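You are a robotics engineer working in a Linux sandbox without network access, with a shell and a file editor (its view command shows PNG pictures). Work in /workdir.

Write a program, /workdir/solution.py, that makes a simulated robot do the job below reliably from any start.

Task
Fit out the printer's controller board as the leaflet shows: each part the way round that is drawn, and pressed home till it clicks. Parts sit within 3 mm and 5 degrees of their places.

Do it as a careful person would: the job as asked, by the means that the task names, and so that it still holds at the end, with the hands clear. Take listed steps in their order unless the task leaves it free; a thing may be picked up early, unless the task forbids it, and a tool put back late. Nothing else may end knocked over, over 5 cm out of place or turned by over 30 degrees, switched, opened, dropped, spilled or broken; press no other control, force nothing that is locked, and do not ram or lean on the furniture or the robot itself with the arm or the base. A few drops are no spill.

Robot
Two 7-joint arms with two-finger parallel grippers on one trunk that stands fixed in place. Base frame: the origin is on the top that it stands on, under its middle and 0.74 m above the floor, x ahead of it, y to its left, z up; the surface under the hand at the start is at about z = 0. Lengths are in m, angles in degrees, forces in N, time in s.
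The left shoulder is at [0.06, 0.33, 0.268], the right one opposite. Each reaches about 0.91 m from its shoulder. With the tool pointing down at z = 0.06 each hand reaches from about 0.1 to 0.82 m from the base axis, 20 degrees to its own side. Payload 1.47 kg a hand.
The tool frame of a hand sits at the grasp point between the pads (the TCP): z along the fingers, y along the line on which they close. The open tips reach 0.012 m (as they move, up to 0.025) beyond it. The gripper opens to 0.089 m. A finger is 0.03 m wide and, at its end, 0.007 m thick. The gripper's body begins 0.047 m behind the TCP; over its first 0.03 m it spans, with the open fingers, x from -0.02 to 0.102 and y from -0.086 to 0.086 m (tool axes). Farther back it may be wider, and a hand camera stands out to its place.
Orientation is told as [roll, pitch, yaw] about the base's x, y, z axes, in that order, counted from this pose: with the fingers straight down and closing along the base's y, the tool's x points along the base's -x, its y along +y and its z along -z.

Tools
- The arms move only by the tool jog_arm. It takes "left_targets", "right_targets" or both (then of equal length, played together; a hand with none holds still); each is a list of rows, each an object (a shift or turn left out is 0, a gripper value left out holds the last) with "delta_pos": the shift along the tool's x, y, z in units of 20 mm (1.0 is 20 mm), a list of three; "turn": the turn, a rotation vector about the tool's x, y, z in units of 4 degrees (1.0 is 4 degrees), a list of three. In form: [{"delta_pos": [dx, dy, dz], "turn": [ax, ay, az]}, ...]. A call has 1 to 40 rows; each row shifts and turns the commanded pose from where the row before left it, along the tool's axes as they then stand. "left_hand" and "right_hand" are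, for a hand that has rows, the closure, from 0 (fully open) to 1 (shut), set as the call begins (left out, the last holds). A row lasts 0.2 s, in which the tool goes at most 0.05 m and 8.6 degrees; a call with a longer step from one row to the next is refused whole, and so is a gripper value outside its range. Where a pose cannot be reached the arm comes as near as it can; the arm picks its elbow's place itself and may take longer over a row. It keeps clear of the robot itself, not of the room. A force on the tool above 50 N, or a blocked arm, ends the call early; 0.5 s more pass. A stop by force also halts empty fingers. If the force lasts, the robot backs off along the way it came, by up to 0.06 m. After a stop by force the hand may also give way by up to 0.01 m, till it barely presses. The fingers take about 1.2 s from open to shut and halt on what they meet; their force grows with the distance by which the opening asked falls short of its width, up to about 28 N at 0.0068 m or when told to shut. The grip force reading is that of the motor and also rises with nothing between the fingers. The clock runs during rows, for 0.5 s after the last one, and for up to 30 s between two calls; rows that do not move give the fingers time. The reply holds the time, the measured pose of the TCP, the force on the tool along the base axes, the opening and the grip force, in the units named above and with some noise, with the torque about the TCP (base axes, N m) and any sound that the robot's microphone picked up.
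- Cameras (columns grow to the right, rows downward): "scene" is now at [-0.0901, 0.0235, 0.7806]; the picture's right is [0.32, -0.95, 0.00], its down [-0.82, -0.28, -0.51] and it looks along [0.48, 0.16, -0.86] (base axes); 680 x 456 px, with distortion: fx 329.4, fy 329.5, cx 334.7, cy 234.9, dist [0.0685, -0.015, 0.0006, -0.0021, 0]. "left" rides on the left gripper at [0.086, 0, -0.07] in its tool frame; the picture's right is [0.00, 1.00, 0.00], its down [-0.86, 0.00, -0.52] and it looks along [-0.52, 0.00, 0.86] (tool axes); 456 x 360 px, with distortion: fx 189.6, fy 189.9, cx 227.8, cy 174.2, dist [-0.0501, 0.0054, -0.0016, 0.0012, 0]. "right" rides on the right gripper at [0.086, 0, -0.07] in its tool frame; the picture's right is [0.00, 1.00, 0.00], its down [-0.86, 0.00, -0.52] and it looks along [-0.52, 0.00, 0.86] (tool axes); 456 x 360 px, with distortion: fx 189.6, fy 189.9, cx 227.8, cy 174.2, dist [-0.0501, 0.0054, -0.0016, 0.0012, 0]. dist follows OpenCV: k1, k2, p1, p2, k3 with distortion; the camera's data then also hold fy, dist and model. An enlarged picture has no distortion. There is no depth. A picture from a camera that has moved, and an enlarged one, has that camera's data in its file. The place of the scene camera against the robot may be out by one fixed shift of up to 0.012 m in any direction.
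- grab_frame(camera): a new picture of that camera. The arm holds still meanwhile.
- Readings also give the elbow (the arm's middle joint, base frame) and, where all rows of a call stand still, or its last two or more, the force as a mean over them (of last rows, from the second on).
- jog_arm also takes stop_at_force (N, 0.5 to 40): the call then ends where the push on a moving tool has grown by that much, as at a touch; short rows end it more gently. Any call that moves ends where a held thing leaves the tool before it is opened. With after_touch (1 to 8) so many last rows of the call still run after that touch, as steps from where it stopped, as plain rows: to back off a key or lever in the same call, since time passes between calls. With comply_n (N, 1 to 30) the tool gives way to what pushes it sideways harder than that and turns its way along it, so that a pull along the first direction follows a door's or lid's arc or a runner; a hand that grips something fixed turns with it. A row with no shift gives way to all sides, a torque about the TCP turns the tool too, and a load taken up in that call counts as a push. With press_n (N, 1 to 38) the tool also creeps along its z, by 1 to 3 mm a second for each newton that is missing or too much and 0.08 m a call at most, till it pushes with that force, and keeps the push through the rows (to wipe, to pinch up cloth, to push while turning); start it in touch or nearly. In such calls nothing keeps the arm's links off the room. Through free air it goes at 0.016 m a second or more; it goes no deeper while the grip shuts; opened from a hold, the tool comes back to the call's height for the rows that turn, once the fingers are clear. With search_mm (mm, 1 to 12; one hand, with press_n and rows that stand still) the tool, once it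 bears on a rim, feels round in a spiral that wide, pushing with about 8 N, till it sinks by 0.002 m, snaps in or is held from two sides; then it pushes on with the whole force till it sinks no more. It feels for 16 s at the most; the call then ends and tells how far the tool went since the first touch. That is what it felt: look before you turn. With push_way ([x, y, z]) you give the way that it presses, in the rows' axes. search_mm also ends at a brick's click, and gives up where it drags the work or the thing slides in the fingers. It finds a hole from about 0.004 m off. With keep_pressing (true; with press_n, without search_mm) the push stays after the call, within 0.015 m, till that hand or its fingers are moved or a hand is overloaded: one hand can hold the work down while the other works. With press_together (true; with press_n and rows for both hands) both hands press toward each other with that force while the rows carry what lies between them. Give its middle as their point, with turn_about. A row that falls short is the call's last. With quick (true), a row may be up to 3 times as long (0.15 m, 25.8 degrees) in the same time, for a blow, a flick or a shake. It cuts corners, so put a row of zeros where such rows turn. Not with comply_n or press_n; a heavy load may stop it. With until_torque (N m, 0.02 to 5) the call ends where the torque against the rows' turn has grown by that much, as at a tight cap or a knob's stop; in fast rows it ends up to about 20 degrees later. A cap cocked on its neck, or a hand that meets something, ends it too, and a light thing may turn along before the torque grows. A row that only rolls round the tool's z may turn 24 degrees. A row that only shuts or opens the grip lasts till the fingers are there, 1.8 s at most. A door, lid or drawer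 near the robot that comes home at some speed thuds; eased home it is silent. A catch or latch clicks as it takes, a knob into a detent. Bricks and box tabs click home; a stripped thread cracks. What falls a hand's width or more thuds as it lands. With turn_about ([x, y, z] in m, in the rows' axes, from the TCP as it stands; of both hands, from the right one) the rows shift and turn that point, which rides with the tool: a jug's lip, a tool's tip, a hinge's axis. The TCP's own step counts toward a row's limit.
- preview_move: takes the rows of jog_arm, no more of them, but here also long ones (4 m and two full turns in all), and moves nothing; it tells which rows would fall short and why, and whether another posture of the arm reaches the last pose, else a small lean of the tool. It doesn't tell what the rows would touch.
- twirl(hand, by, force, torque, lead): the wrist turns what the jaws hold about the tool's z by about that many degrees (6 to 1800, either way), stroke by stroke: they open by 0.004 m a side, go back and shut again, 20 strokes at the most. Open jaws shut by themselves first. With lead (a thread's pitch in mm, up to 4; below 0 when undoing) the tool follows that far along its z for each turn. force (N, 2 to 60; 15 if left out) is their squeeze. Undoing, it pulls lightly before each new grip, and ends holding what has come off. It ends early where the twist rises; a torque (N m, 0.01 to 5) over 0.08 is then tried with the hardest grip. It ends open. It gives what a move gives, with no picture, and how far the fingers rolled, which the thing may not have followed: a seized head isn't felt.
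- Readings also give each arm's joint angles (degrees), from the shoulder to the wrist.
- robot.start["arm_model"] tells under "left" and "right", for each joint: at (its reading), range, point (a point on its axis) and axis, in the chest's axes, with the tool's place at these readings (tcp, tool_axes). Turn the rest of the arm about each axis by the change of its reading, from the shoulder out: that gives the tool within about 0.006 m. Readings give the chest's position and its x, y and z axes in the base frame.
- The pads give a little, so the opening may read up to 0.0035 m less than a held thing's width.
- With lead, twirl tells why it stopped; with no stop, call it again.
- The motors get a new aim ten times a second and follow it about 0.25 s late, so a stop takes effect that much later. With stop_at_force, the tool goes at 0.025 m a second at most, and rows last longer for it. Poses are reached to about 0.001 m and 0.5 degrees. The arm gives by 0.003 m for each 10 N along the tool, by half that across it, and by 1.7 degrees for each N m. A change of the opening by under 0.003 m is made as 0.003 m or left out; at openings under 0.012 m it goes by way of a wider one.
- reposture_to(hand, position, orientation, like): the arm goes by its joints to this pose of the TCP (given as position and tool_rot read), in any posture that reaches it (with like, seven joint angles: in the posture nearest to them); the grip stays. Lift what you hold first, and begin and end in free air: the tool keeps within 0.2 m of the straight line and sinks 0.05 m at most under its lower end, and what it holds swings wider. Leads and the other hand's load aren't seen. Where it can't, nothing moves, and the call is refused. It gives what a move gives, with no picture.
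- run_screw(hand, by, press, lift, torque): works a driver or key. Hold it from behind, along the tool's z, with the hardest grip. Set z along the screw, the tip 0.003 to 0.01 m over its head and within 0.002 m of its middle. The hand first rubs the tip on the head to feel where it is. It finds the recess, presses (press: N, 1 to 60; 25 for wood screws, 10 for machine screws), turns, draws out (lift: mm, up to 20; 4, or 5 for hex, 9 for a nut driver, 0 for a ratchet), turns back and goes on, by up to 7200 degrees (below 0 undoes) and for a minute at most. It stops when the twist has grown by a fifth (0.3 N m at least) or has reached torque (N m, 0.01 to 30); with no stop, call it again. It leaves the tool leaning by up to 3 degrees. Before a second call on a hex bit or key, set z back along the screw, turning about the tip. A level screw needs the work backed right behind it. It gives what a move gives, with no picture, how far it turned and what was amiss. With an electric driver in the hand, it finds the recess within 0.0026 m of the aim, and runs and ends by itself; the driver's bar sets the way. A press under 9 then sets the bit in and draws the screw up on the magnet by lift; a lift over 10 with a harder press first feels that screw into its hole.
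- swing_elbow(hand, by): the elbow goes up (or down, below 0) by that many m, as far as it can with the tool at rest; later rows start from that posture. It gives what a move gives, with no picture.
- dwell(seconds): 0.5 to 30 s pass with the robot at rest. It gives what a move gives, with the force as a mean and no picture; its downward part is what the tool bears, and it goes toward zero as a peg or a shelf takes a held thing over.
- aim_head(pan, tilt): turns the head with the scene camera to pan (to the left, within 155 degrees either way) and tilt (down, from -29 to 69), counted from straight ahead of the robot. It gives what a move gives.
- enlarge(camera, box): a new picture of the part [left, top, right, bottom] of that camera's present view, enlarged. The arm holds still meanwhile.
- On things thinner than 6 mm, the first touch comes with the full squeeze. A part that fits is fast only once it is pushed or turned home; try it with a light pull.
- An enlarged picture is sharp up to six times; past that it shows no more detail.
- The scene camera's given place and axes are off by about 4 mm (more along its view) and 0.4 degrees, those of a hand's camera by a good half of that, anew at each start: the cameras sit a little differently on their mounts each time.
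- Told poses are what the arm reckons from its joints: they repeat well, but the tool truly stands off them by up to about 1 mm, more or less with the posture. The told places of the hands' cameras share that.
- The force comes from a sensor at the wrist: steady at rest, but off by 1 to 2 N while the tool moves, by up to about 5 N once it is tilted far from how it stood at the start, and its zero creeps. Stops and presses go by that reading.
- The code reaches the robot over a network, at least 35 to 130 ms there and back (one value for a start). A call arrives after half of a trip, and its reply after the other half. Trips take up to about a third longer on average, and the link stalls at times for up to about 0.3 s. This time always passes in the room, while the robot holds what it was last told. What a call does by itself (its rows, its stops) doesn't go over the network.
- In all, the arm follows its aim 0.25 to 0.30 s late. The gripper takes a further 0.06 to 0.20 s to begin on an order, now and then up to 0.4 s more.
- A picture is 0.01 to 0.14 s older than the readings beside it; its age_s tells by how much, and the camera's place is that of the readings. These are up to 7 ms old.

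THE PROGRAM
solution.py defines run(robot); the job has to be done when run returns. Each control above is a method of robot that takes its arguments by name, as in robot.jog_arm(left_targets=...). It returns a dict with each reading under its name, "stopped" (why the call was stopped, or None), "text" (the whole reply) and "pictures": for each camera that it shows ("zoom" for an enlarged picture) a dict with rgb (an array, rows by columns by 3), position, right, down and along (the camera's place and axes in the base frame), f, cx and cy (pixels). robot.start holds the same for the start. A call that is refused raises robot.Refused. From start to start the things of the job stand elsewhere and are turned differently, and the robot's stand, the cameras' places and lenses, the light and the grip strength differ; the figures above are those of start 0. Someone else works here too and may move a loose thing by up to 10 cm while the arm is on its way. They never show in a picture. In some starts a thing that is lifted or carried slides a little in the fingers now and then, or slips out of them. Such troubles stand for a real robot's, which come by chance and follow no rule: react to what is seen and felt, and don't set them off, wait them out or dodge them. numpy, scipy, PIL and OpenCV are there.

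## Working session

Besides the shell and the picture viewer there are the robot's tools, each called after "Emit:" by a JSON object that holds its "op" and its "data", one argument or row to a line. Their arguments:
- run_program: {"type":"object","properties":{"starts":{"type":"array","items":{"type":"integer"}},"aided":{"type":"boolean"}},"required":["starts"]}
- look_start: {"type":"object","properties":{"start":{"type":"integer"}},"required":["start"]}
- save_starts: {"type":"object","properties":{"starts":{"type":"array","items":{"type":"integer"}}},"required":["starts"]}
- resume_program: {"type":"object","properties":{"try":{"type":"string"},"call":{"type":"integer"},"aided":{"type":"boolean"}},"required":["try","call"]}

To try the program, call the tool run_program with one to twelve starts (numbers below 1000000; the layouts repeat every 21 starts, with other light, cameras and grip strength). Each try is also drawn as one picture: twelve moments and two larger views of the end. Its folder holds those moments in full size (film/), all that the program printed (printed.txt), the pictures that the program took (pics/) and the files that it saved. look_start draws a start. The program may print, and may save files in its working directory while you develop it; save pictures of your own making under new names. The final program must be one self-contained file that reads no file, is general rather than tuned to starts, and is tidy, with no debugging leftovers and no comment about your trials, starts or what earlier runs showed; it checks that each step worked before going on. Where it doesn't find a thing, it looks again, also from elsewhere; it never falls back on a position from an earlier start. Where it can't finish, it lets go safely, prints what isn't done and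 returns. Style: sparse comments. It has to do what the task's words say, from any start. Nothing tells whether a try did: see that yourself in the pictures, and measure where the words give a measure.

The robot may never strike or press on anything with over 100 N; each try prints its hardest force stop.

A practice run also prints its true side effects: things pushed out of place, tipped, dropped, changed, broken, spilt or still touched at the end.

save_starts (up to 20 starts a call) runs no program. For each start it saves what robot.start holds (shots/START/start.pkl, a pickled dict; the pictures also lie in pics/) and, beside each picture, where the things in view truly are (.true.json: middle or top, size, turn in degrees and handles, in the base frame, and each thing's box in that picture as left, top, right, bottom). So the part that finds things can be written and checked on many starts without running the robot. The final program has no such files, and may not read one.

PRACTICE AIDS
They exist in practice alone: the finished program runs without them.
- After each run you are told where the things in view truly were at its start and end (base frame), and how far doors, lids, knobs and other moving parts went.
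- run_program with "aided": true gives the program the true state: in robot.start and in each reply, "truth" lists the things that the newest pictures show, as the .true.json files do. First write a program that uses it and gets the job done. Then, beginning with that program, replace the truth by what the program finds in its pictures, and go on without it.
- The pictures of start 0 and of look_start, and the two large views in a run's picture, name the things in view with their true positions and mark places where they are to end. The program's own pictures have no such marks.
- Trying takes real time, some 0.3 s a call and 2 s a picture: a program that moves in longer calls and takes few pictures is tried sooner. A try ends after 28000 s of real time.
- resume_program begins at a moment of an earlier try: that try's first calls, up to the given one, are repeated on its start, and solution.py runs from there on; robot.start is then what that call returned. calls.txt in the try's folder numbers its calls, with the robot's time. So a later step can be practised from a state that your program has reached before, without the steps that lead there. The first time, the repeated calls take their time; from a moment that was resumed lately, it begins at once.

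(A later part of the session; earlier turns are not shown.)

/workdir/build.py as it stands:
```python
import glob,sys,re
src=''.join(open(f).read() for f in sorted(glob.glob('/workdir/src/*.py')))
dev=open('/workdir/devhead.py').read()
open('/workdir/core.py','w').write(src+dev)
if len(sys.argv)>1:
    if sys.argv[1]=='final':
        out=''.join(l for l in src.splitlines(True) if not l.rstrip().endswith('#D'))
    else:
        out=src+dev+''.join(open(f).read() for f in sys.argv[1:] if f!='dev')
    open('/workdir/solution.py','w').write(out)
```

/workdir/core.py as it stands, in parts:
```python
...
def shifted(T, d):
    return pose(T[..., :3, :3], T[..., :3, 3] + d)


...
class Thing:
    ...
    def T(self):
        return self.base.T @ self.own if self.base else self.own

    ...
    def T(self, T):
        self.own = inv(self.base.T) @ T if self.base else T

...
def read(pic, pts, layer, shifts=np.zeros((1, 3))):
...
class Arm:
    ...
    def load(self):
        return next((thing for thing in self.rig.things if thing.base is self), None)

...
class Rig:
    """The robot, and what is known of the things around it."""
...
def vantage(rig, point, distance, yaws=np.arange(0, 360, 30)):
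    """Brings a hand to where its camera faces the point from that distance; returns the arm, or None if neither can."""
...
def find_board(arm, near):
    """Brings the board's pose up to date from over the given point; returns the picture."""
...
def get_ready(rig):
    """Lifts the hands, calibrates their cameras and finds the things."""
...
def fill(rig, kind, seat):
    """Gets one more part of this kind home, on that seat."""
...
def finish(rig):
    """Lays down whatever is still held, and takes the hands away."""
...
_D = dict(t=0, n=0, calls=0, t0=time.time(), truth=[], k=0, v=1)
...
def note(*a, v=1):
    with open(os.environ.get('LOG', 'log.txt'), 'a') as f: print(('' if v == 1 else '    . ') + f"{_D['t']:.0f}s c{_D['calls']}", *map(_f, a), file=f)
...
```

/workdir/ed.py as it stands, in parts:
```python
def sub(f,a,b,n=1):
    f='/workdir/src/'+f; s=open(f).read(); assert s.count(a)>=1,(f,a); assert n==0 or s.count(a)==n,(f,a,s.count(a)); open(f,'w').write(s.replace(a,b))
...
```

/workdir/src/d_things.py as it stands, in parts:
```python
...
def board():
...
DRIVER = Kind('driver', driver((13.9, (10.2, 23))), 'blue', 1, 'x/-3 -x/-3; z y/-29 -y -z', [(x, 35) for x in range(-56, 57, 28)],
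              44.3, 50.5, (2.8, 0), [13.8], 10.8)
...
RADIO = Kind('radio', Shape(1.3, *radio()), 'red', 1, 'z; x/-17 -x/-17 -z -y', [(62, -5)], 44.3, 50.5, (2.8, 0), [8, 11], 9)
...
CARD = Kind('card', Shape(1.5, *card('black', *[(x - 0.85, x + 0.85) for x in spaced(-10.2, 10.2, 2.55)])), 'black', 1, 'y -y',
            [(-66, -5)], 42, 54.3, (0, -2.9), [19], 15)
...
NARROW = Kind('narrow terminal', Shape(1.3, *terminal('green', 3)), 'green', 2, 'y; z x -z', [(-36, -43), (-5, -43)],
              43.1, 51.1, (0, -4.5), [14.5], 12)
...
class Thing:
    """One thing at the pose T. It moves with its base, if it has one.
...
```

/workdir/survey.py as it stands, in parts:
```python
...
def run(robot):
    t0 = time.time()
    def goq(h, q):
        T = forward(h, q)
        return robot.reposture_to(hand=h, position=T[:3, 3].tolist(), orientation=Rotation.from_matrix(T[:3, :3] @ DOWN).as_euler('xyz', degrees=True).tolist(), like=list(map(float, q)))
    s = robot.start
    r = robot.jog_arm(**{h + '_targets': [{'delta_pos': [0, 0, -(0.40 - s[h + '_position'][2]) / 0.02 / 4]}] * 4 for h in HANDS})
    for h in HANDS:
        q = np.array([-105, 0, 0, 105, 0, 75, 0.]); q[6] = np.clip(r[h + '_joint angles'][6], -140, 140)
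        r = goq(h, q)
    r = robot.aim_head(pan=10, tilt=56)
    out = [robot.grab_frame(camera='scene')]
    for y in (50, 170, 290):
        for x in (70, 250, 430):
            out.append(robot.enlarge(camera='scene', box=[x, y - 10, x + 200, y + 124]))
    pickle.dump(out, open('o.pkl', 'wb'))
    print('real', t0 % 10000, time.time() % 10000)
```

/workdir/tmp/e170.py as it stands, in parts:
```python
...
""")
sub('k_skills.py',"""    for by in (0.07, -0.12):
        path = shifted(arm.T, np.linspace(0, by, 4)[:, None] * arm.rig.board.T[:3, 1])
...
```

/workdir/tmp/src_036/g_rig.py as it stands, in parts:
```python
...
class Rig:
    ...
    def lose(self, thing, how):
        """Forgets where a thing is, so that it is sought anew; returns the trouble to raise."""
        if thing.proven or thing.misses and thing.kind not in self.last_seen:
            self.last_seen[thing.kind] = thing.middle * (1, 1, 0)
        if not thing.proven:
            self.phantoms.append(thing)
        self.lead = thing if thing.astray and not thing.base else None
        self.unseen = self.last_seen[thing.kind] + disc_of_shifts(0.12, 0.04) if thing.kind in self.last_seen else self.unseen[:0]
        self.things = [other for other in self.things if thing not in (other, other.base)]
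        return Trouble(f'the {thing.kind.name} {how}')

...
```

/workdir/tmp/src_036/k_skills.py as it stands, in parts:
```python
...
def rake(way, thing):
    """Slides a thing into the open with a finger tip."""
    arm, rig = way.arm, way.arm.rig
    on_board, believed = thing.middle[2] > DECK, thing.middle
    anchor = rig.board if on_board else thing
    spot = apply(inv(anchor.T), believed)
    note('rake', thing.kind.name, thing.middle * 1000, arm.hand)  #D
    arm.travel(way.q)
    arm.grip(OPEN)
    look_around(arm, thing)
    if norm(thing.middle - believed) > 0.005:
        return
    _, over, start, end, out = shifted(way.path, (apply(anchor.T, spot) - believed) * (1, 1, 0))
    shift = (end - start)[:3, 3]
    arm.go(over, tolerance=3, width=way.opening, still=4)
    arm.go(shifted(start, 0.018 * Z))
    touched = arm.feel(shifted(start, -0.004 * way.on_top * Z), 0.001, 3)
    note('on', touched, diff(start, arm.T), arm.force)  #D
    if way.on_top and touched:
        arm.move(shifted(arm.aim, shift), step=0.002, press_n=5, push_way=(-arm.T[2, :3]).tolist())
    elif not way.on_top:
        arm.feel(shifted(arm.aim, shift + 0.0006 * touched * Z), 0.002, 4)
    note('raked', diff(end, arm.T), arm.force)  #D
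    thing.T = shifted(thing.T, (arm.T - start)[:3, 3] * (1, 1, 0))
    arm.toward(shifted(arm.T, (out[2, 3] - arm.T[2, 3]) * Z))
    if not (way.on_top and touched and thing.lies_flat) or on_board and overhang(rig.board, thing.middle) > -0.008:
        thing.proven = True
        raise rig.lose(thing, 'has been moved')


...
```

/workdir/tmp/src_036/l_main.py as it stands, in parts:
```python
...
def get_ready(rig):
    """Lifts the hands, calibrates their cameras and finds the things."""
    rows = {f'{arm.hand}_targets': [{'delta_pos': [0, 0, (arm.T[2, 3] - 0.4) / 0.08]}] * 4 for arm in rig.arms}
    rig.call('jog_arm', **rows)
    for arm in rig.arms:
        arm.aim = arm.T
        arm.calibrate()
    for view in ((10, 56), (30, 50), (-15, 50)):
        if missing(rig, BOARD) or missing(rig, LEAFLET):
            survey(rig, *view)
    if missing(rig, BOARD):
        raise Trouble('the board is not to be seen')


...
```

```bash
cd /workdir && sed -n 1,200p src/g_rig.py; cat src/d_things.py | sed -n 100,203p
```

```text
# ---------------------------------------------------------------- the robot

class Trouble(Exception):
    """A step did not go as planned."""
    weight = 1


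class Absence(Trouble):
    """A long search found nothing."""
    weight = 13


class Refusal(Trouble):
    """The robot refused a call."""


# A computation that comes up empty counts as a trouble, too.
TROUBLES = Trouble, ValueError, IndexError


def camera_pose(data):
    return pose(Rotation.from_matrix(np.transpose([data['right'], data['down'], data['along']])).as_matrix(), data['position'])


class Arm:
    """One arm with its hand and camera. It is the base of the thing that it holds.

    The tool follows its commanded pose (aim) in steps of about a millimetre, so moves are reckoned from the aim.
    """

    def __init__(self, rig, hand):
        self.rig, self.hand, self.holds_at = rig, hand, 0.0
        self.aim, self.rest, self.barred = self.T, PARK, []
        self.mount = inv(self.T) @ camera_pose(rig.read['pictures'][hand])

    def reading(self, name):
        return np.array(self.rig.read[f'{self.hand}_{name}'], float)

    @property
    def T(self):
        return pose(Rotation.from_euler('xyz', self.reading('tool_rot'), degrees=True).as_matrix() @ DOWN, self.reading('position'))

    @property
    def q(self):
        return self.reading('joint angles')

    @property
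    def width(self):
        return float(self.reading('width'))

    @property
    def squeezes(self):
        return self.reading('grip_force') > 3

    @property
    def force(self):
        return self.reading('contact_force')

    @property
    def other(self):
        return next(arm for arm in self.rig.arms if arm is not self)

    @property
    def load(self):
        return next((thing for thing in self.rig.things if thing.base is self), None)

    @property
    def hold(self):
        return Grip(self.load.own, self.holds_at, 0.0)

    def balls(self):
        """Balls that cover the hand and its load, in the tool's frame."""
        load = [place(self.load.own, load_balls(self.load.shape))] if self.load else []
        return np.vstack([hand_balls(self.width), *load])

    def space(self, *ignored, other=None):
        """The room of this arm, without the given things, and with the other arm parked or in the given posture."""
        mate, other = self.other.hand, self.other.rest if other is None else other
        hand = place(forward(mate, other), hand_balls(self.other.width)[::2])
        things = [thing for thing in self.rig.things if thing not in ignored and thing.base not in self.rig.arms]
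        load = self.other.load
        if load and load.kind.large and load not in ignored:
            hand = place(forward(mate, other), self.other.balls())
        balls = np.vstack([column_balls(mate), arm_balls(mate, other), hand])
        # The robot keeps its arms well off each other's shoulder.
        balls[:len(COLUMN) + len(LINKS[1]), 3] += 0 if self.rig.troubles % 2 else 0.015
        return Space(self.hand, things, balls, self.rig.area, self.barred)

    def command(self, tool, aim, **args):
        """Makes a move that is to end at this aim; returns why it stopped early, if it did."""
        reply = self.rig.call(tool, **args)
        stopped = reply['stopped']
        self.aim = self.T if stopped or any('out of reach' in key for key in reply) else aim
        if stopped and 'left the tool' in stopped:
            self.rig.call('dwell', seconds=0.8)
        for arm in self.rig.arms:
            if arm.load and (arm.width < 0.4 * arm.holds_at or not arm.squeezes):
                raise self.rig.lose(arm.load, 'slipped out of the fingers')
        return stopped

    def jog(self, path=(), still=1, width=None, **options):
        poses = [self.aim, *path]
        steps = [inv(a) @ b for a, b in zip(poses, path)]
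        rows = [{'delta_pos': (T[:3, 3] / 0.02).tolist(),
                 'turn': (Rotation.from_matrix(T[:3, :3]).as_rotvec(degrees=True) / 4).tolist()} for T in steps]
        if width is not None:
            options[f'{self.hand}_hand'] = float(np.clip(1 - width / OPEN, 0, 1))
        return self.command('jog_arm', poses[-1], **{f'{self.hand}_targets': rows + [{}] * still}, **options)

    def move(self, T, step=0.025, **options):
        n = int(np.clip(np.ceil(max(gap(self.aim, T) / step, angle(self.aim, T) / 6)), 1, 37))
        return self.jog(between(self.aim, T, np.arange(1, n + 1) / n), **options)

    def toward(self, T, **options):
        """A straight move through free air, as far as the arm gets."""
        stopped = self.move(T, **options)
        if stopped and 'left the tool' in stopped:
            stopped = self.move(T, **options)
        if stopped:
            self.barred.append(self.q)
            raise Trouble(stopped)

    def go(self, T, tolerance=1.3, **options):
        """A straight move through free air, corrected if the tool is not within tolerance (mm) of the pose."""
        for _ in range(3):
            self.toward(T, **options)
            if gap(self.T, T) < tolerance * MM and angle(self.T, T) < 0.3 + 0.5 * tolerance:
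                return
            note('resync', diff(T, self.T), v=2)  #D
            self.aim = self.T
        if gap(self.T, T) > (tolerance + 2) * MM:
            self.barred.append(self.q)
            raise Trouble('a pose is out of reach')

    def feel(self, T, step, force):
        """A slow straight move that ends at a touch; returns whether it touched."""
        way = unit((T - self.aim)[:3, 3])
        stopped = self.move(T, step, stop_at_force=force)
        if stopped and 'line' in stopped:
            self.aim = shifted(T, way * ((self.T - T)[:3, 3] @ way))
        return bool(stopped)

    def back_off(self, by):
        self.toward(backed(self.T, by), still=0)

    def grip(self, width):
        self.jog(width=width)

    def bear(self, force, zero):
        """Leans on what the tool touches so that it pushes back straight up with that force, allowing for the arm's give."""
        J, more = jacobian(self.hand, frames(self.hand, self.q)), force * Z - (self.force - zero)
        give = J @ J[:3].T @ more / 900 + np.r_[more * (0.13, 0.13, 0.26) * MM, 0, 0, 0]
        T = pose(Rotation.from_rotvec(-give[3:]).as_matrix() @ self.aim[:3, :3], self.aim[:3, 3] - give[:3])
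        return self.move(T, step=0.003, still=2)

    def rock(self, about, by):
        """Tips the tool to and fro about the x and the y axis of a frame, without lifting it."""
        tips = [pose(rot(axis, side * by)) for axis in (0, 1) for side in (1, 1, 0, -1, -1, 0)]
        return self.jog([about @ tip @ inv(about) @ self.aim for tip in tips], still=2)

    def relax(self):
        self.move(self.T, step=0.005)

    def reposture(self, q):
        """A straight move of the joints; returns whether the robot took it on."""
        T = forward(self.hand, q)
        turn = Rotation.from_matrix(T[:3, :3] @ DOWN).as_euler('xyz', degrees=True)
        try:
            stopped = self.command('reposture_to', T, hand=self.hand, position=T[:3, 3].tolist(),
                                   orientation=turn.tolist(), like=q.tolist())
        except Refusal:
            note('refused', self.hand[0], self.q, q)  #D
            return False
        note('rep', self.hand[0], q, 'off', np.abs(self.q - q).max(), T[:3, 3] * 1000, v=2)  #D
        if stopped:
            raise Trouble(stopped)
        return True

    def edge_on(self, q):
        """Gets part of the way along a move of the joints that the robot refuses as a whole."""
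        step = q - self.q
        while np.abs(step).max() > 20:
            step = step / 2
            if self.reposture(self.q + step):
                return
        note('trace', step)  #D
        stopped = self.jog(forward(self.hand, self.q + np.linspace(0, step, 13)[1:]), stop_at_force=10)
        if stopped:
            raise Trouble(stopped)

    def wend(self, q):
        """Goes to a posture by a clear way, and finds a new one where the robot refuses a leg or strays from it."""
        refused = []
        for _ in range(14):
            way = 0 < len(refused) < 3 and self.route(q, refused) or self.route(q)
            if not way:
                break
            for stop in [stop for a, b in zip([self.q, *way], way) for stop in legs(self.hand, a, b)]:
        self.tops, self.waist = np.array(tops) * MM, waist * MM
        self.alike = flat(0, 0, np.arange(turns) * 360 / turns)

    def rest_like(self, T):
        """The resting pose whose tilt is nearest to that of T."""
        return min((rest @ alike for rest in self.rests for alike in self.alike), key=lambda rest: norm(rest[2, :3] - T[2, :3]))


PCB = 41.4
DECK = PCB * MM
DRIVER = Kind('driver', driver((13.9, (10.2, 23))), 'blue', 1, 'x/-3 -x/-3; z y/-29 -y -z', [(x, 35) for x in range(-56, 57, 28)],
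              44.3, 50.5, (2.8, 0), [13.8], 10.8)
DRIVER.detail = driver((13.9, (10.2, 11.8)), *[((x - 0.55, x + 0.55), (11.8, 23)) for x in np.linspace(-6.4, 6.4, 6)])
RADIO = Kind('radio', Shape(1.3, *radio()), 'red', 1, 'z; x/-17 -x/-17 -z -y', [(62, -5)], 44.3, 50.5, (2.8, 0), [8, 11], 9)
RADIO.bulk = Shape(1.3, *radio()[16:])
CARD = Kind('card', Shape(1.5, *card('black', *[(x - 0.85, x + 0.85) for x in spaced(-10.2, 10.2, 2.55)])), 'black', 1, 'y -y',
            [(-66, -5)], 42, 54.3, (0, -2.9), [19], 15)
CARD.bulk = Shape(1.5, *card('gloss', 19.6))
NARROW = Kind('narrow terminal', Shape(1.3, *terminal('green', 3)), 'green', 2, 'y; z x -z', [(-36, -43), (-5, -43)],
              43.1, 51.1, (0, -4.5), [14.5], 12)
WIDE = Kind('wide terminal', Shape(1.5, *terminal('orange', 6)), 'orange', 2, 'y; z x -z', [(-76, -43)],
            43.1, 51.1, (0, -4.5), [14.5], 12)
FUSE = Kind('fuse', Shape(1.1, box('blue', 4, 18.5, (6.4, 16.3)), box('blue', 5.3, 19.1, (16.3, 18.6)),
                          *[box('metal', 0.8, 5.2, (0, 6.4), (0, y)) for y in (-4.6, 4.6)]),
            'blue', 2, 'x/4; y -z', [(24, -43), (50, -43)], 44.1, 50.5, (-2.7, 0), [14.3, 15.1], 12.1)
RELAY = Kind('relay', Shape(1.5, box('yellow', 15.3, 23, (6.8, 31), bevel=1), *[box('metal', 0.8, 12, (0, 6.8), (x, 0)) for x in (-5, 5)]),
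             'yellow', 2, 'x; z y -z', [(82, -43)], 43.7, 50.5, (2.5, 0), [19], 15.5)
PILLAR = Kind('pillar', Shape(1.2, disc('ivory', 15, (0, 36)), disc('white', 15, (36.02, 36.02)), disc('black', 6.5, (36.05, 36.05))),
              'white', 12, 'z; x', [(-88, 35), (88, 35)], 41.7, 88, (0, 5.4), [23], 19)
BRIDGE = Kind('fan bridge', Shape(3.0, *bridge()), 'orange', 2, 'z; -z y', [(0, 35)], 77.7, 88, (0, 7), [2.2])
BOARD = Kind('board', Shape(2.5, *board()), 'green', 1, 'z')
HOLDER = Kind('holder', Shape(3.0, *holder(), box('black', 24, 2.1, (9.6, 36), (46.5, 0))), 'white', 1, 'z')
BARE_HOLDER = Shape(3.0, *holder())
LEAFLET = Kind('leaflet', Shape(16.0, *leaflet()), 'white', 1, 'z')
LEAFLET.usual = LEAFLET.rests = [pose(rot(0, 60), (0, -0.075, 0.002))]
STEPS = [DRIVER, RADIO, CARD, NARROW, WIDE, RELAY, FUSE, PILLAR, BRIDGE]
CARD_SLOT = pose(p=(0.0465, 0, 0.004))
LEDGES = {BOARD: (DECK, 0.051, 0.067), HOLDER: (0.0096,), BRIDGE: (0.0177,)}


class Thing:
    """One thing at the pose T. It moves with its base, if it has one.

    A vague one has only been seen from afar; a proven one has been seen closely or held. level is the height of the plane
    on which it lies flat, None if it doesn't. misses counts the vain attempts at it.
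    """

    def __init__(self, kind, T, base=None, vague=False, level=0.0):
        self.kind, self.shape = kind, BARE_HOLDER if kind is HOLDER else kind.shape
        self.base, self.vague, self.proven, self.level, self.misses = base, vague, False, level, 0
        self.T = T

    @property
    def T(self):
        return self.base.T @ self.own if self.base else self.own

    @T.setter
    def T(self, T):
        self.own = inv(self.base.T) @ T if self.base else T

    def rebase(self, base):
        self.base, self.T = base, self.T

    @property
    def middle(self):
        return apply(self.T, self.shape.middle)

    @property
    def foot(self):
        """The place under its middle, at the height of its lowest point."""
        return np.r_[self.middle[:2], apply(self.T, self.shape.edges[:, :3])[:, 2].min()]

    @property
    def lies_flat(self):
        return self.level is not None and not self.base

    @property
    def astray(self):
        return self.level != 0

    def flattened(self, level):
        """The nearest pose in which it rests on the plane at that height."""
        rest = self.kind.rest_like(self.T)
        M = self.T[:3, :3] @ rest[:3, :3].T
        return flat(*self.middle[:2], np.degrees(np.arctan2(M[1, 0] - M[0, 1], M[0, 0] + M[1, 1])), level) @ rest

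    def settle(self):
        if self.lies_flat:
            self.T = self.flattened(self.level)


def tip_reach(width):
    """How far the finger tips stand beyond the TCP at this opening."""
    return np.sqrt(0.0549 ** 2 - ((width - 0.0176) / 2) ** 2) - 0.0296


@functools.lru_cache(64)
def fingers(width):
    tip, half, solids = tip_reach(width) / MM, width / MM / 2, []
    for s in (-1, 1):
        solids += [box('black', 29.1, (s * half, s * (half + 1.83)), (tip - 37.6, tip - 0.6), bevel=(0, 2.8, 0)),
                   box('black', 32.1, (s * (half + 1.83), s * (half + 6.83)), (tip - 38.6, tip), bevel=(0, 3.3, 0)),
                   box('black', 17.4, (s * (half + 6.83), s * (half + 13.5)), (tip - 38.6, tip - 9.4), bevel=(0, 4, 0))]
    return Shape(1.2, *solids)
```

```bash
cd /workdir && cat > x19.py <<'E'


def run(robot):
    import traceback
    rig = Rig(robot)
    try:
        counts = {}
        for kind in (DRIVER, RADIO, CARD):
            counts[kind], kind.count = kind.count, 0
        NARROW.count = 1
        get_ready(rig)
        NARROW.count = 2
        for kind in counts:
            kind.count = counts[kind]
            rig.things += [Thing(kind, rig.board.T @ seat, rig.board) for seat in kind.seats]
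        rig.things.append(Thing(NARROW, rig.board.T @ NARROW.seats[0], rig.board))
        for thing in rig.things: note('thing', thing.kind.name, thing.middle * 1000)
        fill(rig, NARROW, NARROW.seats[1])
        finish(rig)
    except Exception:
        note('CRASH', traceback.format_exc())
    note('END real', int(time.time() - _D['t0']))
E
sed -n 88,100p src/d_things.py; python build.py dev x19.py
```

```text
    """

    def __init__(self, name, shape, colour, turns, ups, seats=(), home=0.0, rim=0.0, beside=(0, 0), tops=(), waist=0.0):
        self.name, self.colour, self.turns = name, colour, turns
        self.shape = self.detail = self.bulk = shape
        self.usual, self.rests = ([resting(shape, *up.split('/')) for up in some.split()]
                                  for some in (ups.split(';')[0], ups.replace(';', '')))
        sides = [resting(shape, up) for up in ('z', 'x', 'y', '-z', '-x', '-y')[:{1: 6, 2: 4}.get(turns, 2)]]
        self.sides = [side for side in sides if apply(side, shape.middle)[2] < 0.03]
        self.seats = [pose(p=np.array([x, y, home]) * MM) for x, y in seats]
        self.count, self.large = max(1, len(seats)), shape.radius > 0.05
        self.travel, self.beside = (rim - home) * MM, np.array([*beside, 0]) * MM
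        self.tops, self.waist = np.array(tops) * MM, waist * MM
```

Emit:
{"op": "resume_program", "data": {
  "try": "036_start108",
  "call": 500,
  "aided": true
}}

```text
start 108: the program crashed; ended at 798 s after 0 calls; force stops 1, the hardest at 50 N; side effects: none; picture: runs/038_start108/film.png
truly, at the start (base frame, m): controller board middle [0.34, 0.27, 0.044], turned -134.0 degrees; pillar middle [0.265, 0.132, 0.018], turned -176.0 degrees; pillar middle [0.291, 0.092, 0.018], turned -53.0 degrees; yellow relay middle [0.217, 0.174, 0.008], turned -15.0 degrees; motor driver middle [0.592, 0.546, 0.008], turned 140.0 degrees; motor driver middle [0.714, 0.428, 0.008], turned -114.0 degrees; wide terminal middle [0.701, 0.482, 0.007], turned -28.0 degrees; motor driver middle [0.482, 0.486, 0.008], turned -154.0 degrees; motor driver middle [0.426, 0.182, 0.008], turned 166.0 degrees; blue fuse middle [0.255, 0.017, 0.002], turned 145.0 degrees; blue fuse middle [0.572, 0.371, 0.002], turned 80.0 degrees; radio module middle [0.191, 0.072, 0.008], turned -81.0 degrees; motor driver middle [0.53, 0.314, 0.008], turned 112.0 degrees; narrow terminal middle [0.228, -0.101, 0.007], turned 10.0 degrees; narrow terminal middle [0.354, 0.136, 0.007], turned -88.0 degrees; memory card middle [0.331, 0.002, 0.02], turned -143.0 degrees
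truly, at the end (base frame, m): controller board middle [0.34, 0.27, 0.044], turned -134.0 degrees; pillar middle [0.265, 0.132, 0.018], turned -176.0 degrees; pillar middle [0.291, 0.092, 0.018], turned -53.0 degrees; yellow relay middle [0.217, 0.174, 0.008], turned -15.0 degrees; motor driver middle [0.346, 0.225, 0.056], turned -134.0 degrees; motor driver middle [0.327, 0.205, 0.056], turned -134.0 degrees; wide terminal middle [0.701, 0.482, 0.007], turned -28.0 degrees; motor driver middle [0.366, 0.245, 0.056], turned -134.0 degrees; motor driver middle [0.404, 0.286, 0.056], turned -134.0 degrees; blue fuse middle [0.255, 0.017, 0.002], turned 145.0 degrees; blue fuse middle [0.572, 0.371, 0.002], turned 80.0 degrees; radio module middle [0.292, 0.23, 0.052], turned -134.0 degrees; motor driver middle [0.385, 0.266, 0.056], turned -134.0 degrees; narrow terminal middle [0.334, 0.325, 0.054], turned -134.0 degrees; narrow terminal middle [0.345, 0.175, 0.008], turned 14.0 degrees; memory card middle [0.382, 0.321, 0.058], turned -134.0 degrees
Traceback (most recent call last):
  File "solution.py", line 2679, in run
    rig = Rig(robot)
  File "solution.py", line 1362, in __init__
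    self.arms = [Arm(self, hand) for hand in HANDS]
                 ~~~^^^^^^^^^^^^
  File "solution.py", line 1115, in __init__
    self.mount = inv(self.T) @ camera_pose(rig.read['pictures'][hand])
                                           ~~~~~~~~~~~~~~~~~~~~^^^^^^
KeyError: 'left'
```

```bash
cd /workdir && python - <<'E'
s=open('x19.py').read()
if 'grab_frame' not in s:
    s=s.replace("    rig = Rig(robot)\n","""    start = dict(robot.start); start['pictures'] = {}
    for camera in ('scene', 'left', 'right'):
        reply = robot.grab_frame(camera=camera)
        pictures = dict(start['pictures'], **reply['pictures'])
        start.update(reply); start['pictures'] = pictures
    robot.start = start
    rig = Rig(robot)
""")
open('x19.py','w').write(s)
E
cat x19.py; python build.py dev x19.py
```

```text
def run(robot):
    import traceback
    start = dict(robot.start); start['pictures'] = {}
    for camera in ('scene', 'left', 'right'):
        reply = robot.grab_frame(camera=camera)
        pictures = dict(start['pictures'], **reply['pictures'])
        start.update(reply); start['pictures'] = pictures
    robot.start = start
    rig = Rig(robot)
    try:
        counts = {}
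        for kind in (DRIVER, RADIO, CARD):
            counts[kind], kind.count = kind.count, 0
        NARROW.count = 1
        get_ready(rig)
        NARROW.count = 2
        for kind in counts:
            kind.count = counts[kind]
            rig.things += [Thing(kind, rig.board.T @ seat, rig.board) for seat in kind.seats]
        rig.things.append(Thing(NARROW, rig.board.T @ NARROW.seats[0], rig.board))
        for thing in rig.things: note('thing', thing.kind.name, thing.middle * 1000)
        fill(rig, NARROW, NARROW.seats[1])
        finish(rig)
    except Exception:
        note('CRASH', traceback.format_exc())
    note('END real', int(time.time() - _D['t0']))
```

Emit:
{"op": "resume_program", "data": {
  "try": "036_start108",
  "call": 500,
  "aided": true
}}

```text
start 108: the program ran to its end; ended at 799 s after 4 calls; force stops 0; side effects: none; picture: runs/039_start108/film.png
truly, at the start (base frame, m): controller board middle [0.34, 0.27, 0.044], turned -134.0 degrees; pillar middle [0.265, 0.132, 0.018], turned -176.0 degrees; pillar middle [0.291, 0.092, 0.018], turned -53.0 degrees; yellow relay middle [0.217, 0.174, 0.008], turned -15.0 degrees; motor driver middle [0.592, 0.546, 0.008], turned 140.0 degrees; motor driver middle [0.714, 0.428, 0.008], turned -114.0 degrees; wide terminal middle [0.701, 0.482, 0.007], turned -28.0 degrees; motor driver middle [0.482, 0.486, 0.008], turned -154.0 degrees; motor driver middle [0.426, 0.182, 0.008], turned 166.0 degrees; blue fuse middle [0.255, 0.017, 0.002], turned 145.0 degrees; blue fuse middle [0.572, 0.371, 0.002], turned 80.0 degrees; radio module middle [0.191, 0.072, 0.008], turned -81.0 degrees; motor driver middle [0.53, 0.314, 0.008], turned 112.0 degrees;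 narrow terminal middle [0.228, -0.101, 0.007], turned 10.0 degrees; narrow terminal middle [0.354, 0.136, 0.007], turned -88.0 degrees; memory card middle [0.331, 0.002, 0.02], turned -143.0 degrees
truly, at the end (base frame, m): controller board middle [0.34, 0.27, 0.044], turned -134.0 degrees; pillar middle [0.265, 0.132, 0.018], turned -176.0 degrees; pillar middle [0.291, 0.092, 0.018], turned -53.0 degrees; yellow relay middle [0.217, 0.174, 0.008], turned -15.0 degrees; motor driver middle [0.346, 0.225, 0.056], turned -134.0 degrees; motor driver middle [0.327, 0.205, 0.056], turned -134.0 degrees; wide terminal middle [0.701, 0.482, 0.007], turned -28.0 degrees; motor driver middle [0.366, 0.245, 0.056], turned -134.0 degrees; motor driver middle [0.404, 0.286, 0.056], turned -134.0 degrees; blue fuse middle [0.255, 0.017, 0.002], turned 145.0 degrees; blue fuse middle [0.572, 0.371, 0.002], turned 80.0 degrees; radio module middle [0.292, 0.23, 0.052], turned -134.0 degrees; motor driver middle [0.385, 0.266, 0.056], turned -134.0 degrees; narrow terminal middle [0.334, 0.325, 0.054], turned -134.0 degrees; narrow terminal middle [0.345, 0.175, 0.008], turned 14.0 degrees; memory card middle [0.382, 0.321, 0.058], turned -134.0 degrees
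```

```bash
cd /workdir && cat runs/039_start108/log.txt
```

```text
0s c0 CRASH Traceback (most recent call last):
  File "solution.py", line 1370, in call
    reply = getattr(self.robot, tool)(**args)
           ~~~~~~~~~~~~^^
Refused: row 1 steps farther than a row can; nothing moved

During handling of the above exception, another exception occurred:

Traceback (most recent call last):
  File "solution.py", line 2691, in run
    get_ready(rig)
    ~~~~~~~~~^^^^^
  File "solution.py", line 2538, in get_ready
    rig.call('jog_arm', **rows)
    ~~~~~~~~^^^^^^^^^^^^^^^^^^^
  File "solution.py", line 1372, in call
    raise Refusal(f'{tool} was refused: {refusal}')
<run_path>.Refusal: jog_arm was refused: row 1 steps farther than a row can; nothing moved

0s c0 END real 10
```

```bash
cd /workdir && python - <<'E'
import pickle,glob,numpy as np
a=np.array([[*d['left_position'],*d['right_position'],*d['left_tool_rot'],*d['right_tool_rot']] for d in (pickle.load(open(f,'rb')) for f in glob.glob('shots/*/start.pkl'))])
print(len(a)); print(a.min(0)); print(a.max(0))
E
cat > tmp/e200.py <<'E'
from ed import *
sub('src/l_main.py',"(arm.T[2, 3] - 0.4) / 0.08]}] * 4","(arm.T[2, 3] - 0.4) / 0.16]}] * 8")
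E
cat ed.py; PYTHONPATH=$PYTHONPATH:. python tmp/e200.py; grep -n "0.16\]" src/l_main.py; python build.py dev x19.py
```

```text
20
[ 0.3399 -0.0075  0.2623  0.3455 -0.4346  0.2603 -0.1    -0.1    -0.1
 -0.1     0.     -0.1   ]
[0.4626 0.525  0.3633 0.4941 0.0775 0.3614 0.2    0.     0.1    0.
 0.1    0.1   ]
def sub(f,a,b,n=1):
    f='/workdir/src/'+f; s=open(f).read(); assert s.count(a)>=1,(f,a); assert n==0 or s.count(a)==n,(f,a,s.count(a)); open(f,'w').write(s.replace(a,b))
def cut(f,a,b,new):
    f='/workdir/src/'+f; s=open(f).read(); i=s.index(a); j=s.index(b,i+1) if b else len(s); open(f,'w').write(s[:i]+new+s[j:])Traceback (most recent call last):
  File "/workdir/tmp/e200.py", line 2, in <module>
    sub('src/l_main.py',"(arm.T[2, 3] - 0.4) / 0.08]}] * 4","(arm.T[2, 3] - 0.4) / 0.16]}] * 8")
    ~~~^^^^^^^^^^^^^^^^^^^^^^^^^^^^^^^^^^^^^^^^^^^^^^^^^^^^^^^^^^^^^^^^^^^^^^^^^^^^^^^^^^^^^^^^^
  File "/workdir/ed.py", line 2, in sub
    f='/workdir/src/'+f; s=open(f).read(); assert s.count(a)>=1,(f,a); assert n==0 or s.count(a)==n,(f,a,s.count(a)); open(f,'w').write(s.replace(a,b))
                           ~~~~^^^
FileNotFoundError: [Errno 2] No such file or directory: '/workdir/src/src/l_main.py'
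```

```bash
cd /workdir && cat > tmp/e200.py <<'E'
from ed import *
sub('l_main.py',"(arm.T[2, 3] - 0.4) / 0.08]}] * 4","(arm.T[2, 3] - 0.4) / 0.16]}] * 8")
sub('k_skills.py',"""    thing.T = shifted(thing.T, (arm.T - start)[:3, 3] * (1, 1, 0))
""","""    thing.T, thing.proven = shifted(thing.T, (arm.T - start)[:3, 3] * (1, 1, 0)), True
""")
sub('k_skills.py',"""        thing.proven = True
        raise rig.lose(thing, 'has been moved')""","""        raise rig.lose(thing, 'has been moved')""")
sub('g_rig.py',"self.lead = thing if thing.astray and not thing.base else None","self.lead = thing if (thing.astray or thing.proven) and not thing.base else None")
E
PYTHONPATH=$PYTHONPATH:. python tmp/e200.py; grep -n "0.16\]" src/l_main.py; python build.py dev x19.py
```

```text
7:    rows = {f'{arm.hand}_targets': [{'delta_pos': [0, 0, (arm.T[2, 3] - 0.4) / 0.16]}] * 8 for arm in rig.arms}
```

Emit:
{"op": "resume_program", "data": {
  "try": "036_start108",
  "call": 500,
  "aided": true
}}

```text
start 108: the program ran to its end; ended at 1167 s after 206 calls; force stops 1, the hardest at 50 N; side effects: none; picture: runs/040_start108/film.png
truly, at the start (base frame, m): controller board middle [0.34, 0.27, 0.044], turned -134.0 degrees; pillar middle [0.265, 0.132, 0.018], turned -176.0 degrees; pillar middle [0.291, 0.092, 0.018], turned -53.0 degrees; yellow relay middle [0.217, 0.174, 0.008], turned -15.0 degrees; motor driver middle [0.592, 0.546, 0.008], turned 140.0 degrees; motor driver middle [0.714, 0.428, 0.008], turned -114.0 degrees; wide terminal middle [0.701, 0.482, 0.007], turned -28.0 degrees; motor driver middle [0.482, 0.486, 0.008], turned -154.0 degrees; motor driver middle [0.426, 0.182, 0.008], turned 166.0 degrees; blue fuse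 middle [0.255, 0.017, 0.002], turned 145.0 degrees; blue fuse middle [0.572, 0.371, 0.002], turned 80.0 degrees; radio module middle [0.191, 0.072, 0.008], turned -81.0 degrees; motor driver middle [0.53, 0.314, 0.008], turned 112.0 degrees; narrow terminal middle [0.228, -0.101, 0.007], turned 10.0 degrees; narrow terminal middle [0.354, 0.136, 0.007], turned -88.0 degrees; memory card middle [0.331, 0.002, 0.02], turned -143.0 degrees
truly, at the end (base frame, m): controller board middle [0.339, 0.271, 0.044], turned -134.0 degrees; pillar middle [0.265, 0.132, 0.018], turned -176.0 degrees; pillar middle [0.291, 0.092, 0.018], turned -53.0 degrees; yellow relay middle [0.217, 0.174, 0.008], turned -15.0 degrees; motor driver middle [0.346, 0.225, 0.056], turned -134.0 degrees; motor driver middle [0.327, 0.205, 0.056], turned -134.0 degrees; wide terminal middle [0.701, 0.482, 0.007], turned -28.0 degrees; motor driver middle [0.365, 0.246, 0.056], turned -134.0 degrees; motor driver middle [0.404, 0.286, 0.056], turned -134.0 degrees; blue fuse middle [0.255, 0.017, 0.002], turned 145.0 degrees; blue fuse middle [0.572, 0.371, 0.002], turned 80.0 degrees; radio module middle [0.292, 0.23, 0.052], turned -134.0 degrees; motor driver middle [0.385, 0.266, 0.056], turned -134.0 degrees; narrow terminal middle [0.334, 0.326, 0.054], turned -134.0 degrees; narrow terminal middle [0.313, 0.303, 0.054], turned -134.0 degrees; memory card middle [0.382, 0.321, 0.058], turned -134.0 degrees
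```

```bash
cd /workdir && grep -v " rep " runs/040_start108/log.txt | cut -c1-200
```

```text
806s c5 mount left [-0.1 -4.1 -0.3 0.0 -0.1 0.0] [4.5 9.8 9.8 9.8 9.8 9.8 9.7] 0.98
811s c9 mount right [0.8 -3.1 2.8 0.0 0.0 -0.0] [7.8 7.8 7.9 7.9 7.9 2.5 3.3] 0.79
820s c14 mount right [0.7 -3.0 3.2 0.0 0.0 -0.1] [7.8 7.8 7.9 7.9 7.9 2.5 3.3 7.9 7.9 7.9 7.9 3.3 4.1 3.7] 0.79
830s c19 mount right [0.7 -2.9 3.3 0.0 0.0 -0.0] [7.8 7.8 7.9 7.9 7.9 2.5 3.3 7.9 7.9 7.9 7.9 3.3 4.1 3.7 8.2 8.2 8.3 8.2 1.7 4.3 4.5] 0.83
837s c31 sweep leaflet 1.56 [501.0 51.2 1.6]
837s c31 sweep board 1.61 [335.9 266.0 -0.2]
837s c31 sweep fan bridge 1.05 [731.8 294.6 -0.2]
837s c31 sweep holder 0.98 [362.9 26.9 0.0]
    . 837s c31 find relay 1.78 [212.0 171.2 7.3] 1 False
    . 837s c31 find fuse 1.56 [248.8 14.8 2.2] 2 False
    . 837s c31 find wide terminal 1.47 [695.7 474.8 6.8] 1 False
    . 837s c31 find fuse 1.28 [566.6 365.2 2.2] 1 False
    . 837s c31 find wide terminal 1.12 [719.6 305.8 6.9] 0 True
    . 837s c31 find wide terminal 0.99 [373.1 -398.4 6.7] 0 False
    . 837s c31 find wide terminal 0.99 [296.7 -475.9 6.8] 0 False
    . 837s c31 find pillar 0.96 [260.5 128.8 18.0] 2 False
    . 837s c31 find wide terminal 0.94 [414.7 -356.4 6.8] 0 False
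    . 837s c31 find pillar 0.93 [285.6 89.2 18.0] 1 False
    . 837s c31 find wide terminal 0.88 [317.0 -456.8 6.8] 0 False
    . 837s c31 find wide terminal 0.87 [973.3 194.7 6.5] 0 False
    . 837s c31 find wide terminal 0.59 [1009.7 -31.8 6.7] 0 False
    . 837s c31 find pillar 0.43 [472.8 -212.1 17.9] 0 True
    . 837s c31 find pillar 0.40 [378.0 66.5 18.1] 0 False
    . 837s c31 find pillar 0.38 [371.2 61.5 18.0] 0 False
    . 837s c31 find pillar 0.34 [288.1 -0.1 18.0] 0 False
    . 837s c31 find relay 0.34 [1016.4 -31.2 7.4] 0 False
    . 837s c31 find relay 0.33 [1003.2 184.4 7.3] 0 False
    . 837s c31 find pillar 0.32 [300.4 -16.6 18.1] 0 False
    . 837s c31 find pillar 0.31 [-13.2 -297.1 18.0] 0 False
    . 837s c31 find pillar 0.30 [18.4 276.8 18.0] 0 False
837s c31 thing leaflet [555.6 2.4 132.4]
837s c31 thing board [336.0 266.0 43.3]
837s c31 thing fan bridge [731.8 294.6 8.9]
837s c31 thing holder [362.9 27.0 4.8]
837s c31 thing relay [212.0 171.2 7.4]
837s c31 thing fuse [248.8 14.8 2.2]
837s c31 thing wide terminal [695.7 474.8 6.8]
837s c31 thing fuse [566.6 365.2 2.2]
837s c31 thing pillar [260.5 128.8 18.0]
837s c31 thing pillar [285.6 89.2 18.0]
837s c31 thing driver [400.2 281.8 55.8]
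837s c31 thing driver [380.6 261.7 55.8]
837s c31 thing driver [361.1 241.6 55.8]
837s c31 thing driver [341.6 221.5 55.8]
837s c31 thing driver [322.1 201.5 55.8]
837s c31 thing radio [287.7 226.5 51.9]
837s c31 thing card [378.4 316.8 58.0]
837s c31 thing narrow terminal [330.3 321.8 54.2]
837s c31 == narrow terminal 1 real 109
837s c31 search narrow terminal [80.0 -460.0 0.0] 44
837s c31 search narrow terminal [80.0 420.0 0.0] 37
868s c40 search narrow terminal [120.0 -380.0 0.0] 23
882s c52 search narrow terminal [760.0 260.0 0.0] 17
896s c64 search narrow terminal [400.0 220.0 0.0] 7
    . 900s c72 find narrow terminal 1.18 [345.4 174.3 8.1] 1 False
900s c72 way narrow terminal [345.4 174.3 7.9] left open 21.70 14.70 tilt 15.00
    . 904s c74 again narrow terminal [1.71, 1.69] 0.93 [0.5 0.2 1.1 -1.4 0.0 -0.0]
    . 904s c74 again board [0.63, 0.61, 0.29, 0.36] 0.51 [-4.9 0.5 1.5 -0.0 0.0 0.3]
904s c74 TROUBLE the narrow terminal can not be taken up from here 
907s c75 TROUBLE there is no way to take up a narrow terminal 
907s c75 raking 2.88 width 88.70 top True tilt 28.00 [22.8 -37.6 0.0]
907s c75 rake narrow terminal [344.2 174.5 7.9] left
    . 942s c78 again narrow terminal [0.74, 0.76] 0.63 [0.0 0.8 -0.7 0.7 -0.0 0.0]
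    . 946s c80 resync [-0.4 0.3 -1.5 -0.2 0.1 -0.1]
    . 949s c82 ! jog_arm stopped in row 6 (left hand): the force on the tool changed by as much as was asked; the commanded pose now li {}
949s c82 on True [-0.0 -4.8 -15.2 -1.1 0.2 0.1] [0.1 0.6 2.1]
954s c83 raked [-1.4 9.9 14.0 -1.1 0.1 0.0] [0.9 1.7 2.2]
956s c84 way narrow terminal [369.2 135.7 7.9] right open 26.00 14.00 tilt 0.00
    . 965s c89 again narrow terminal [-0.94, -0.85, -0.63] 1.00 [-8.1 28.9 21.5 -48.8 80.1 -48.8]
965s c89 TROUBLE the narrow terminal is not where it was 
977s c97 examine narrow terminal 0.00 [351.4 157.6 20.2] up [-0.2 0.3 0.9] level None buried 0.00 gap 7.83 []
977s c97 search narrow terminal [369.2 135.7 0.0] 36
    . 982s c105 again board [1.51] 0.83 [-0.5 -0.5 -0.3 0.1 -0.0 -0.1]
982s c105 suspects narrow terminal (0.25, [344, 174, 8]) (0.1, [383, 312, 48]) (0.05, [336, 317, 49]) (0.05, [319, 167, 73])
1016s c112 examine narrow terminal 0.13 [340.3 171.8 7.9] up [1.0 0.0 0.0] level 0.00 buried 0.12 gap -3.52 [('narrow terminal', [0.345, 0.175, 0.008], 90)]
1028s c120 examine narrow terminal 0.01 [375.5 290.6 40.4] up [-0.6 0.7 0.3] level None buried 0.01 gap -1.24 []
1038s c127 examine narrow terminal 0.05 [354.6 314.3 70.5] up [-0.6 0.8 0.1] level None buried 0.00 gap 3.69 []
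    . 1038s c127 find narrow terminal 1.22 [344.1 174.6 7.9] 1 False
1038s c127 way narrow terminal [344.1 174.6 7.9] right open 18.70 14.70 tilt 15.00
    . 1047s c130 again narrow terminal [1.6, 1.59] 0.95 [0.0 -0.3 -0.4 0.6 0.0 -0.0]
    . 1050s c131 ! jog_arm stopped in row 5 (right hand): the force on the tool passed its limit at 50 N (the readings are from after the {}
1050s c131 TROUBLE stopped in row 5 (right hand): the force on the tool passed its limit at 50 N (the readings are from after the stop); the commanded pose is now the measured one 
1051s c132 way narrow terminal [344.6 174.3 7.9] left open 21.70 14.70 tilt 15.00
    . 1062s c138 again narrow terminal [0.53, 0.52, 0.54] 0.67 [-0.0 0.8 -0.2 -0.3 0.0 0.0]
    . 1066s c140 fit narrow terminal 0.72 [-0.1 0.0 -0.3 -0.0 0.0 0.4]
1069s c142 shut left narrow terminal 14.10 for 14.70 F [27.8] [0.2 0.5 -0.1] [-0.1 -0.2 0.2 0.1 0.1 0.0]
    . 1074s c145 held narrow terminal stayed 2.39 1.00 slid 2.36 [0.2 -0.4 1.1 0.0 -0.4 -0.2]
    . 1074s c145 fit narrow terminal 0.92 [-0.6 0.6 -0.1 -0.3 -0.2 0.4]
1074s c145 lay narrow terminal [167.2 -17.8 7.9] up [1.0 0.0 0.0] tool -0.96
    . 1080s c148 held narrow terminal stayed 2.20 1.00 slid 2.18 [0.1 0.0 0.1 0.1 -0.3 -0.2]
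    . 1080s c148 fit narrow terminal 0.96 [0.1 -0.0 -0.0 0.3 0.2 0.2]
    . 1085s c150 ! jog_arm stopped in row 11 (left hand): the force on the tool changed by as much as was asked; the commanded pose now l {}
1088s c152 way narrow terminal [175.0 -10.0 7.9] left open 26.00 14.00 tilt 0.00
    . 1093s c155 again narrow terminal [1.48, 1.47] 1.00 [0.0 0.3 -0.1 0.7 -0.0 -0.0]
    . 1096s c157 fit narrow terminal 0.99 [0.0 -0.0 0.1 -0.1 0.0 -0.1]
1099s c159 shut left narrow terminal 14.10 for 14.00 F [27.2] [-0.1 0.3 -0.4] [0.0 -0.3 0.2 0.1 0.1 0.1]
    . 1101s c161 held narrow terminal stayed 1.63 1.00 slid 1.61 [0.4 0.0 -0.0 -0.0 0.4 -0.0]
    . 1101s c161 fit narrow terminal 0.78 [-0.2 -0.1 -0.1 -0.2 0.2 -0.1]
    . 1105s c163 held narrow terminal stayed 1.32 1.00 slid 1.36 [-0.5 0.0 0.7 0.1 -5.4 -0.1]
    . 1105s c163 fit narrow terminal 0.52 [0.0 0.0 -0.0 -0.1 0.0 -0.0]
1105s c163 refused r [23.2 -11.9 -1.6 39.9 -0.8 150.1 114.1] [29.5 -18.3 -5.4 81.2 84.2 90.5 115.6]
    . 1114s c168 fit narrow terminal 0.82 [-0.1 -0.1 0.3 -0.0 -0.1 -0.1]
    . 1116s c170 fit narrow terminal 0.86 [0.1 0.2 -0.0 -0.0 -0.1 -0.0]
    . 1116s c170 meet [0.3 0.6 -0.2 -0.1 0.0 0.1]
1120s c172 shut right narrow terminal 16.30 for 16.14 F [27.6] [0.0 0.7 0.6] [-0.4 -0.2 -0.3 0.1 0.3 0.1]
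    . 1122s c175 held narrow terminal stayed 1.68 1.00 slid 1.82 [-0.4 0.1 0.7 -0.0 0.5 0.1]
    . 1122s c175 fit narrow terminal 0.84 [-0.1 0.1 0.0 -0.0 0.1 0.1]
    . 1130s c179 held narrow terminal stayed 1.92 1.00 slid 2.02 [-0.5 -0.0 0.5 -0.0 0.2 -0.0]
    . 1130s c179 fit narrow terminal 0.68 [-0.0 0.1 -0.0 0.1 0.2 0.0]
    . 1130s c180 again board [1.33] 0.64 [-0.4 0.9 -0.4 -0.0 -0.0 0.0]
    . 1130s c180 fit board 0.71 [-0.0 0.1 -0.2 -0.0 0.0 -0.0]
    . 1132s c182 held narrow terminal stayed 1.78 1.00 slid 1.82 [-0.4 -0.0 0.4 -0.0 -0.2 -0.0]
    . 1132s c182 fit narrow terminal 0.68 [-0.0 0.0 -0.0 0.1 0.3 0.1]
    . 1132s c182 fit board 0.50 [-0.1 -0.3 0.1 0.0 -0.0 0.1]
    . 1138s c184 ! jog_arm stopped in row 16 (right hand): the force on the tool changed by as much as was asked; the commanded pose now  {}
1138s c184 rim narrow terminal right -0.32
    . 1138s c185 fit narrow terminal 0.70 [0.1 -0.1 0.0 -0.4 -0.3 0.0]
    . 1138s c185 fit board 0.57 [-0.6 0.3 0.0 -0.0 -0.0 -0.0]
    . 1140s c186 aim [0.5 0.4 -0.2 -0.2 0.3 0.0]
    . 1144s c187 lower False 3.30 [-0.6 -2.6 5.0]
1144s c187 lowered narrow terminal -6.50 of 8.00 [0.7 -0.3 0.0 0.0 -0.1 0.1] [-0.6 -2.6 5.0] 0
    . 1146s c188 push 17 [-0.8 -2.0 17.4] -0.20 0
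    . 1147s c190 held narrow terminal stayed 1.97 1.00 slid 1.93 [-0.4 0.0 0.4 0.1 1.2 -0.0]
    . 1147s c190 fit narrow terminal 0.90 [-0.0 0.0 -0.0 -0.4 -0.5 0.1]
1147s c190 in narrow terminal -6.43 [-0.1 0.7 1.6 0.8 -0.1 0.4]
    . 1156s c195 ! jog_arm stopped in row 17 (right hand): the force on the tool changed by as much as was asked; the commanded pose now  {}
1156s c195 proud narrow terminal 0.50 True [0.4 -0.7 -0.5 -0.2 0.1 -0.1]
    . 1158s c196 push 15 [-0.4 -0.1 15.7] -0.40 0
    . 1160s c197 ! jog_arm None {'heard': 'snap'}
    . 1160s c197 push 23 [-0.2 -1.3 23.1] -1.50 1
1160s c197 pressed narrow terminal -1.00 1
1163s c200 FITTED narrow terminal [('narrow terminal', [0.313, 0.303, 0.054], -134.0, 0)] [312.4 303.0 54.1] -133.87
1167s c202 END real 908
```

```bash
cd /workdir && python - <<'E'
s=open('x19.py').read()
s=s.replace("        for thing in rig.things: note(","        find_board(vantage(rig, rig.board.middle, 0.24), rig.board.middle)\n        for thing in rig.things: note(")
open('x19.py','w').write(s)
E
python build.py dev x19.py
```

```text
(no output)
```

Emit:
{"op": "resume_program", "data": {
  "try": "036_start108",
  "call": 500,
  "aided": true
}}

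```text
start 108: the program ran to its end; ended at 1069 s after 165 calls; force stops 0; side effects: none; picture: runs/041_start108/film.png
truly, at the start (base frame, m): controller board middle [0.34, 0.27, 0.044], turned -134.0 degrees; pillar middle [0.265, 0.132, 0.018], turned -176.0 degrees; pillar middle [0.291, 0.092, 0.018], turned -53.0 degrees; yellow relay middle [0.217, 0.174, 0.008], turned -15.0 degrees; motor driver middle [0.592, 0.546, 0.008], turned 140.0 degrees; motor driver middle [0.714, 0.428, 0.008], turned -114.0 degrees; wide terminal middle [0.701, 0.482, 0.007], turned -28.0 degrees; motor driver middle [0.482, 0.486, 0.008], turned -154.0 degrees; motor driver middle [0.426, 0.182, 0.008], turned 166.0 degrees; blue fuse middle [0.255, 0.017, 0.002], turned 145.0 degrees; blue fuse middle [0.572, 0.371, 0.002], turned 80.0 degrees; radio module middle [0.191, 0.072, 0.008], turned -81.0 degrees; motor driver middle [0.53, 0.314, 0.008], turned 112.0 degrees; narrow terminal middle [0.228, -0.101, 0.007], turned 10.0 degrees; narrow terminal middle [0.354, 0.136, 0.007], turned -88.0 degrees; memory card middle [0.331, 0.002, 0.02], turned -143.0 degrees
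truly, at the end (base frame, m): controller board middle [0.34, 0.27, 0.044], turned -134.0 degrees; pillar middle [0.265, 0.132, 0.018], turned -176.0 degrees; pillar middle [0.291, 0.092, 0.018], turned -53.0 degrees; yellow relay middle [0.217, 0.174, 0.008], turned -15.0 degrees; motor driver middle [0.346, 0.225, 0.056], turned -134.0 degrees; motor driver middle [0.327, 0.205, 0.056], turned -134.0 degrees; wide terminal middle [0.701, 0.482, 0.007], turned -28.0 degrees; motor driver middle [0.366, 0.245, 0.056], turned -134.0 degrees; motor driver middle [0.404, 0.286, 0.056], turned -134.0 degrees; blue fuse middle [0.255, 0.017, 0.002], turned 145.0 degrees; blue fuse middle [0.572, 0.371, 0.002], turned 80.0 degrees; radio module middle [0.292, 0.23, 0.052], turned -134.0 degrees; motor driver middle [0.385, 0.266, 0.056], turned -134.0 degrees; narrow terminal middle [0.334, 0.325, 0.054], turned -134.0 degrees; narrow terminal middle [0.313, 0.303, 0.054], turned -134.0 degrees; memory card middle [0.382, 0.321, 0.058], turned -134.0 degrees
```

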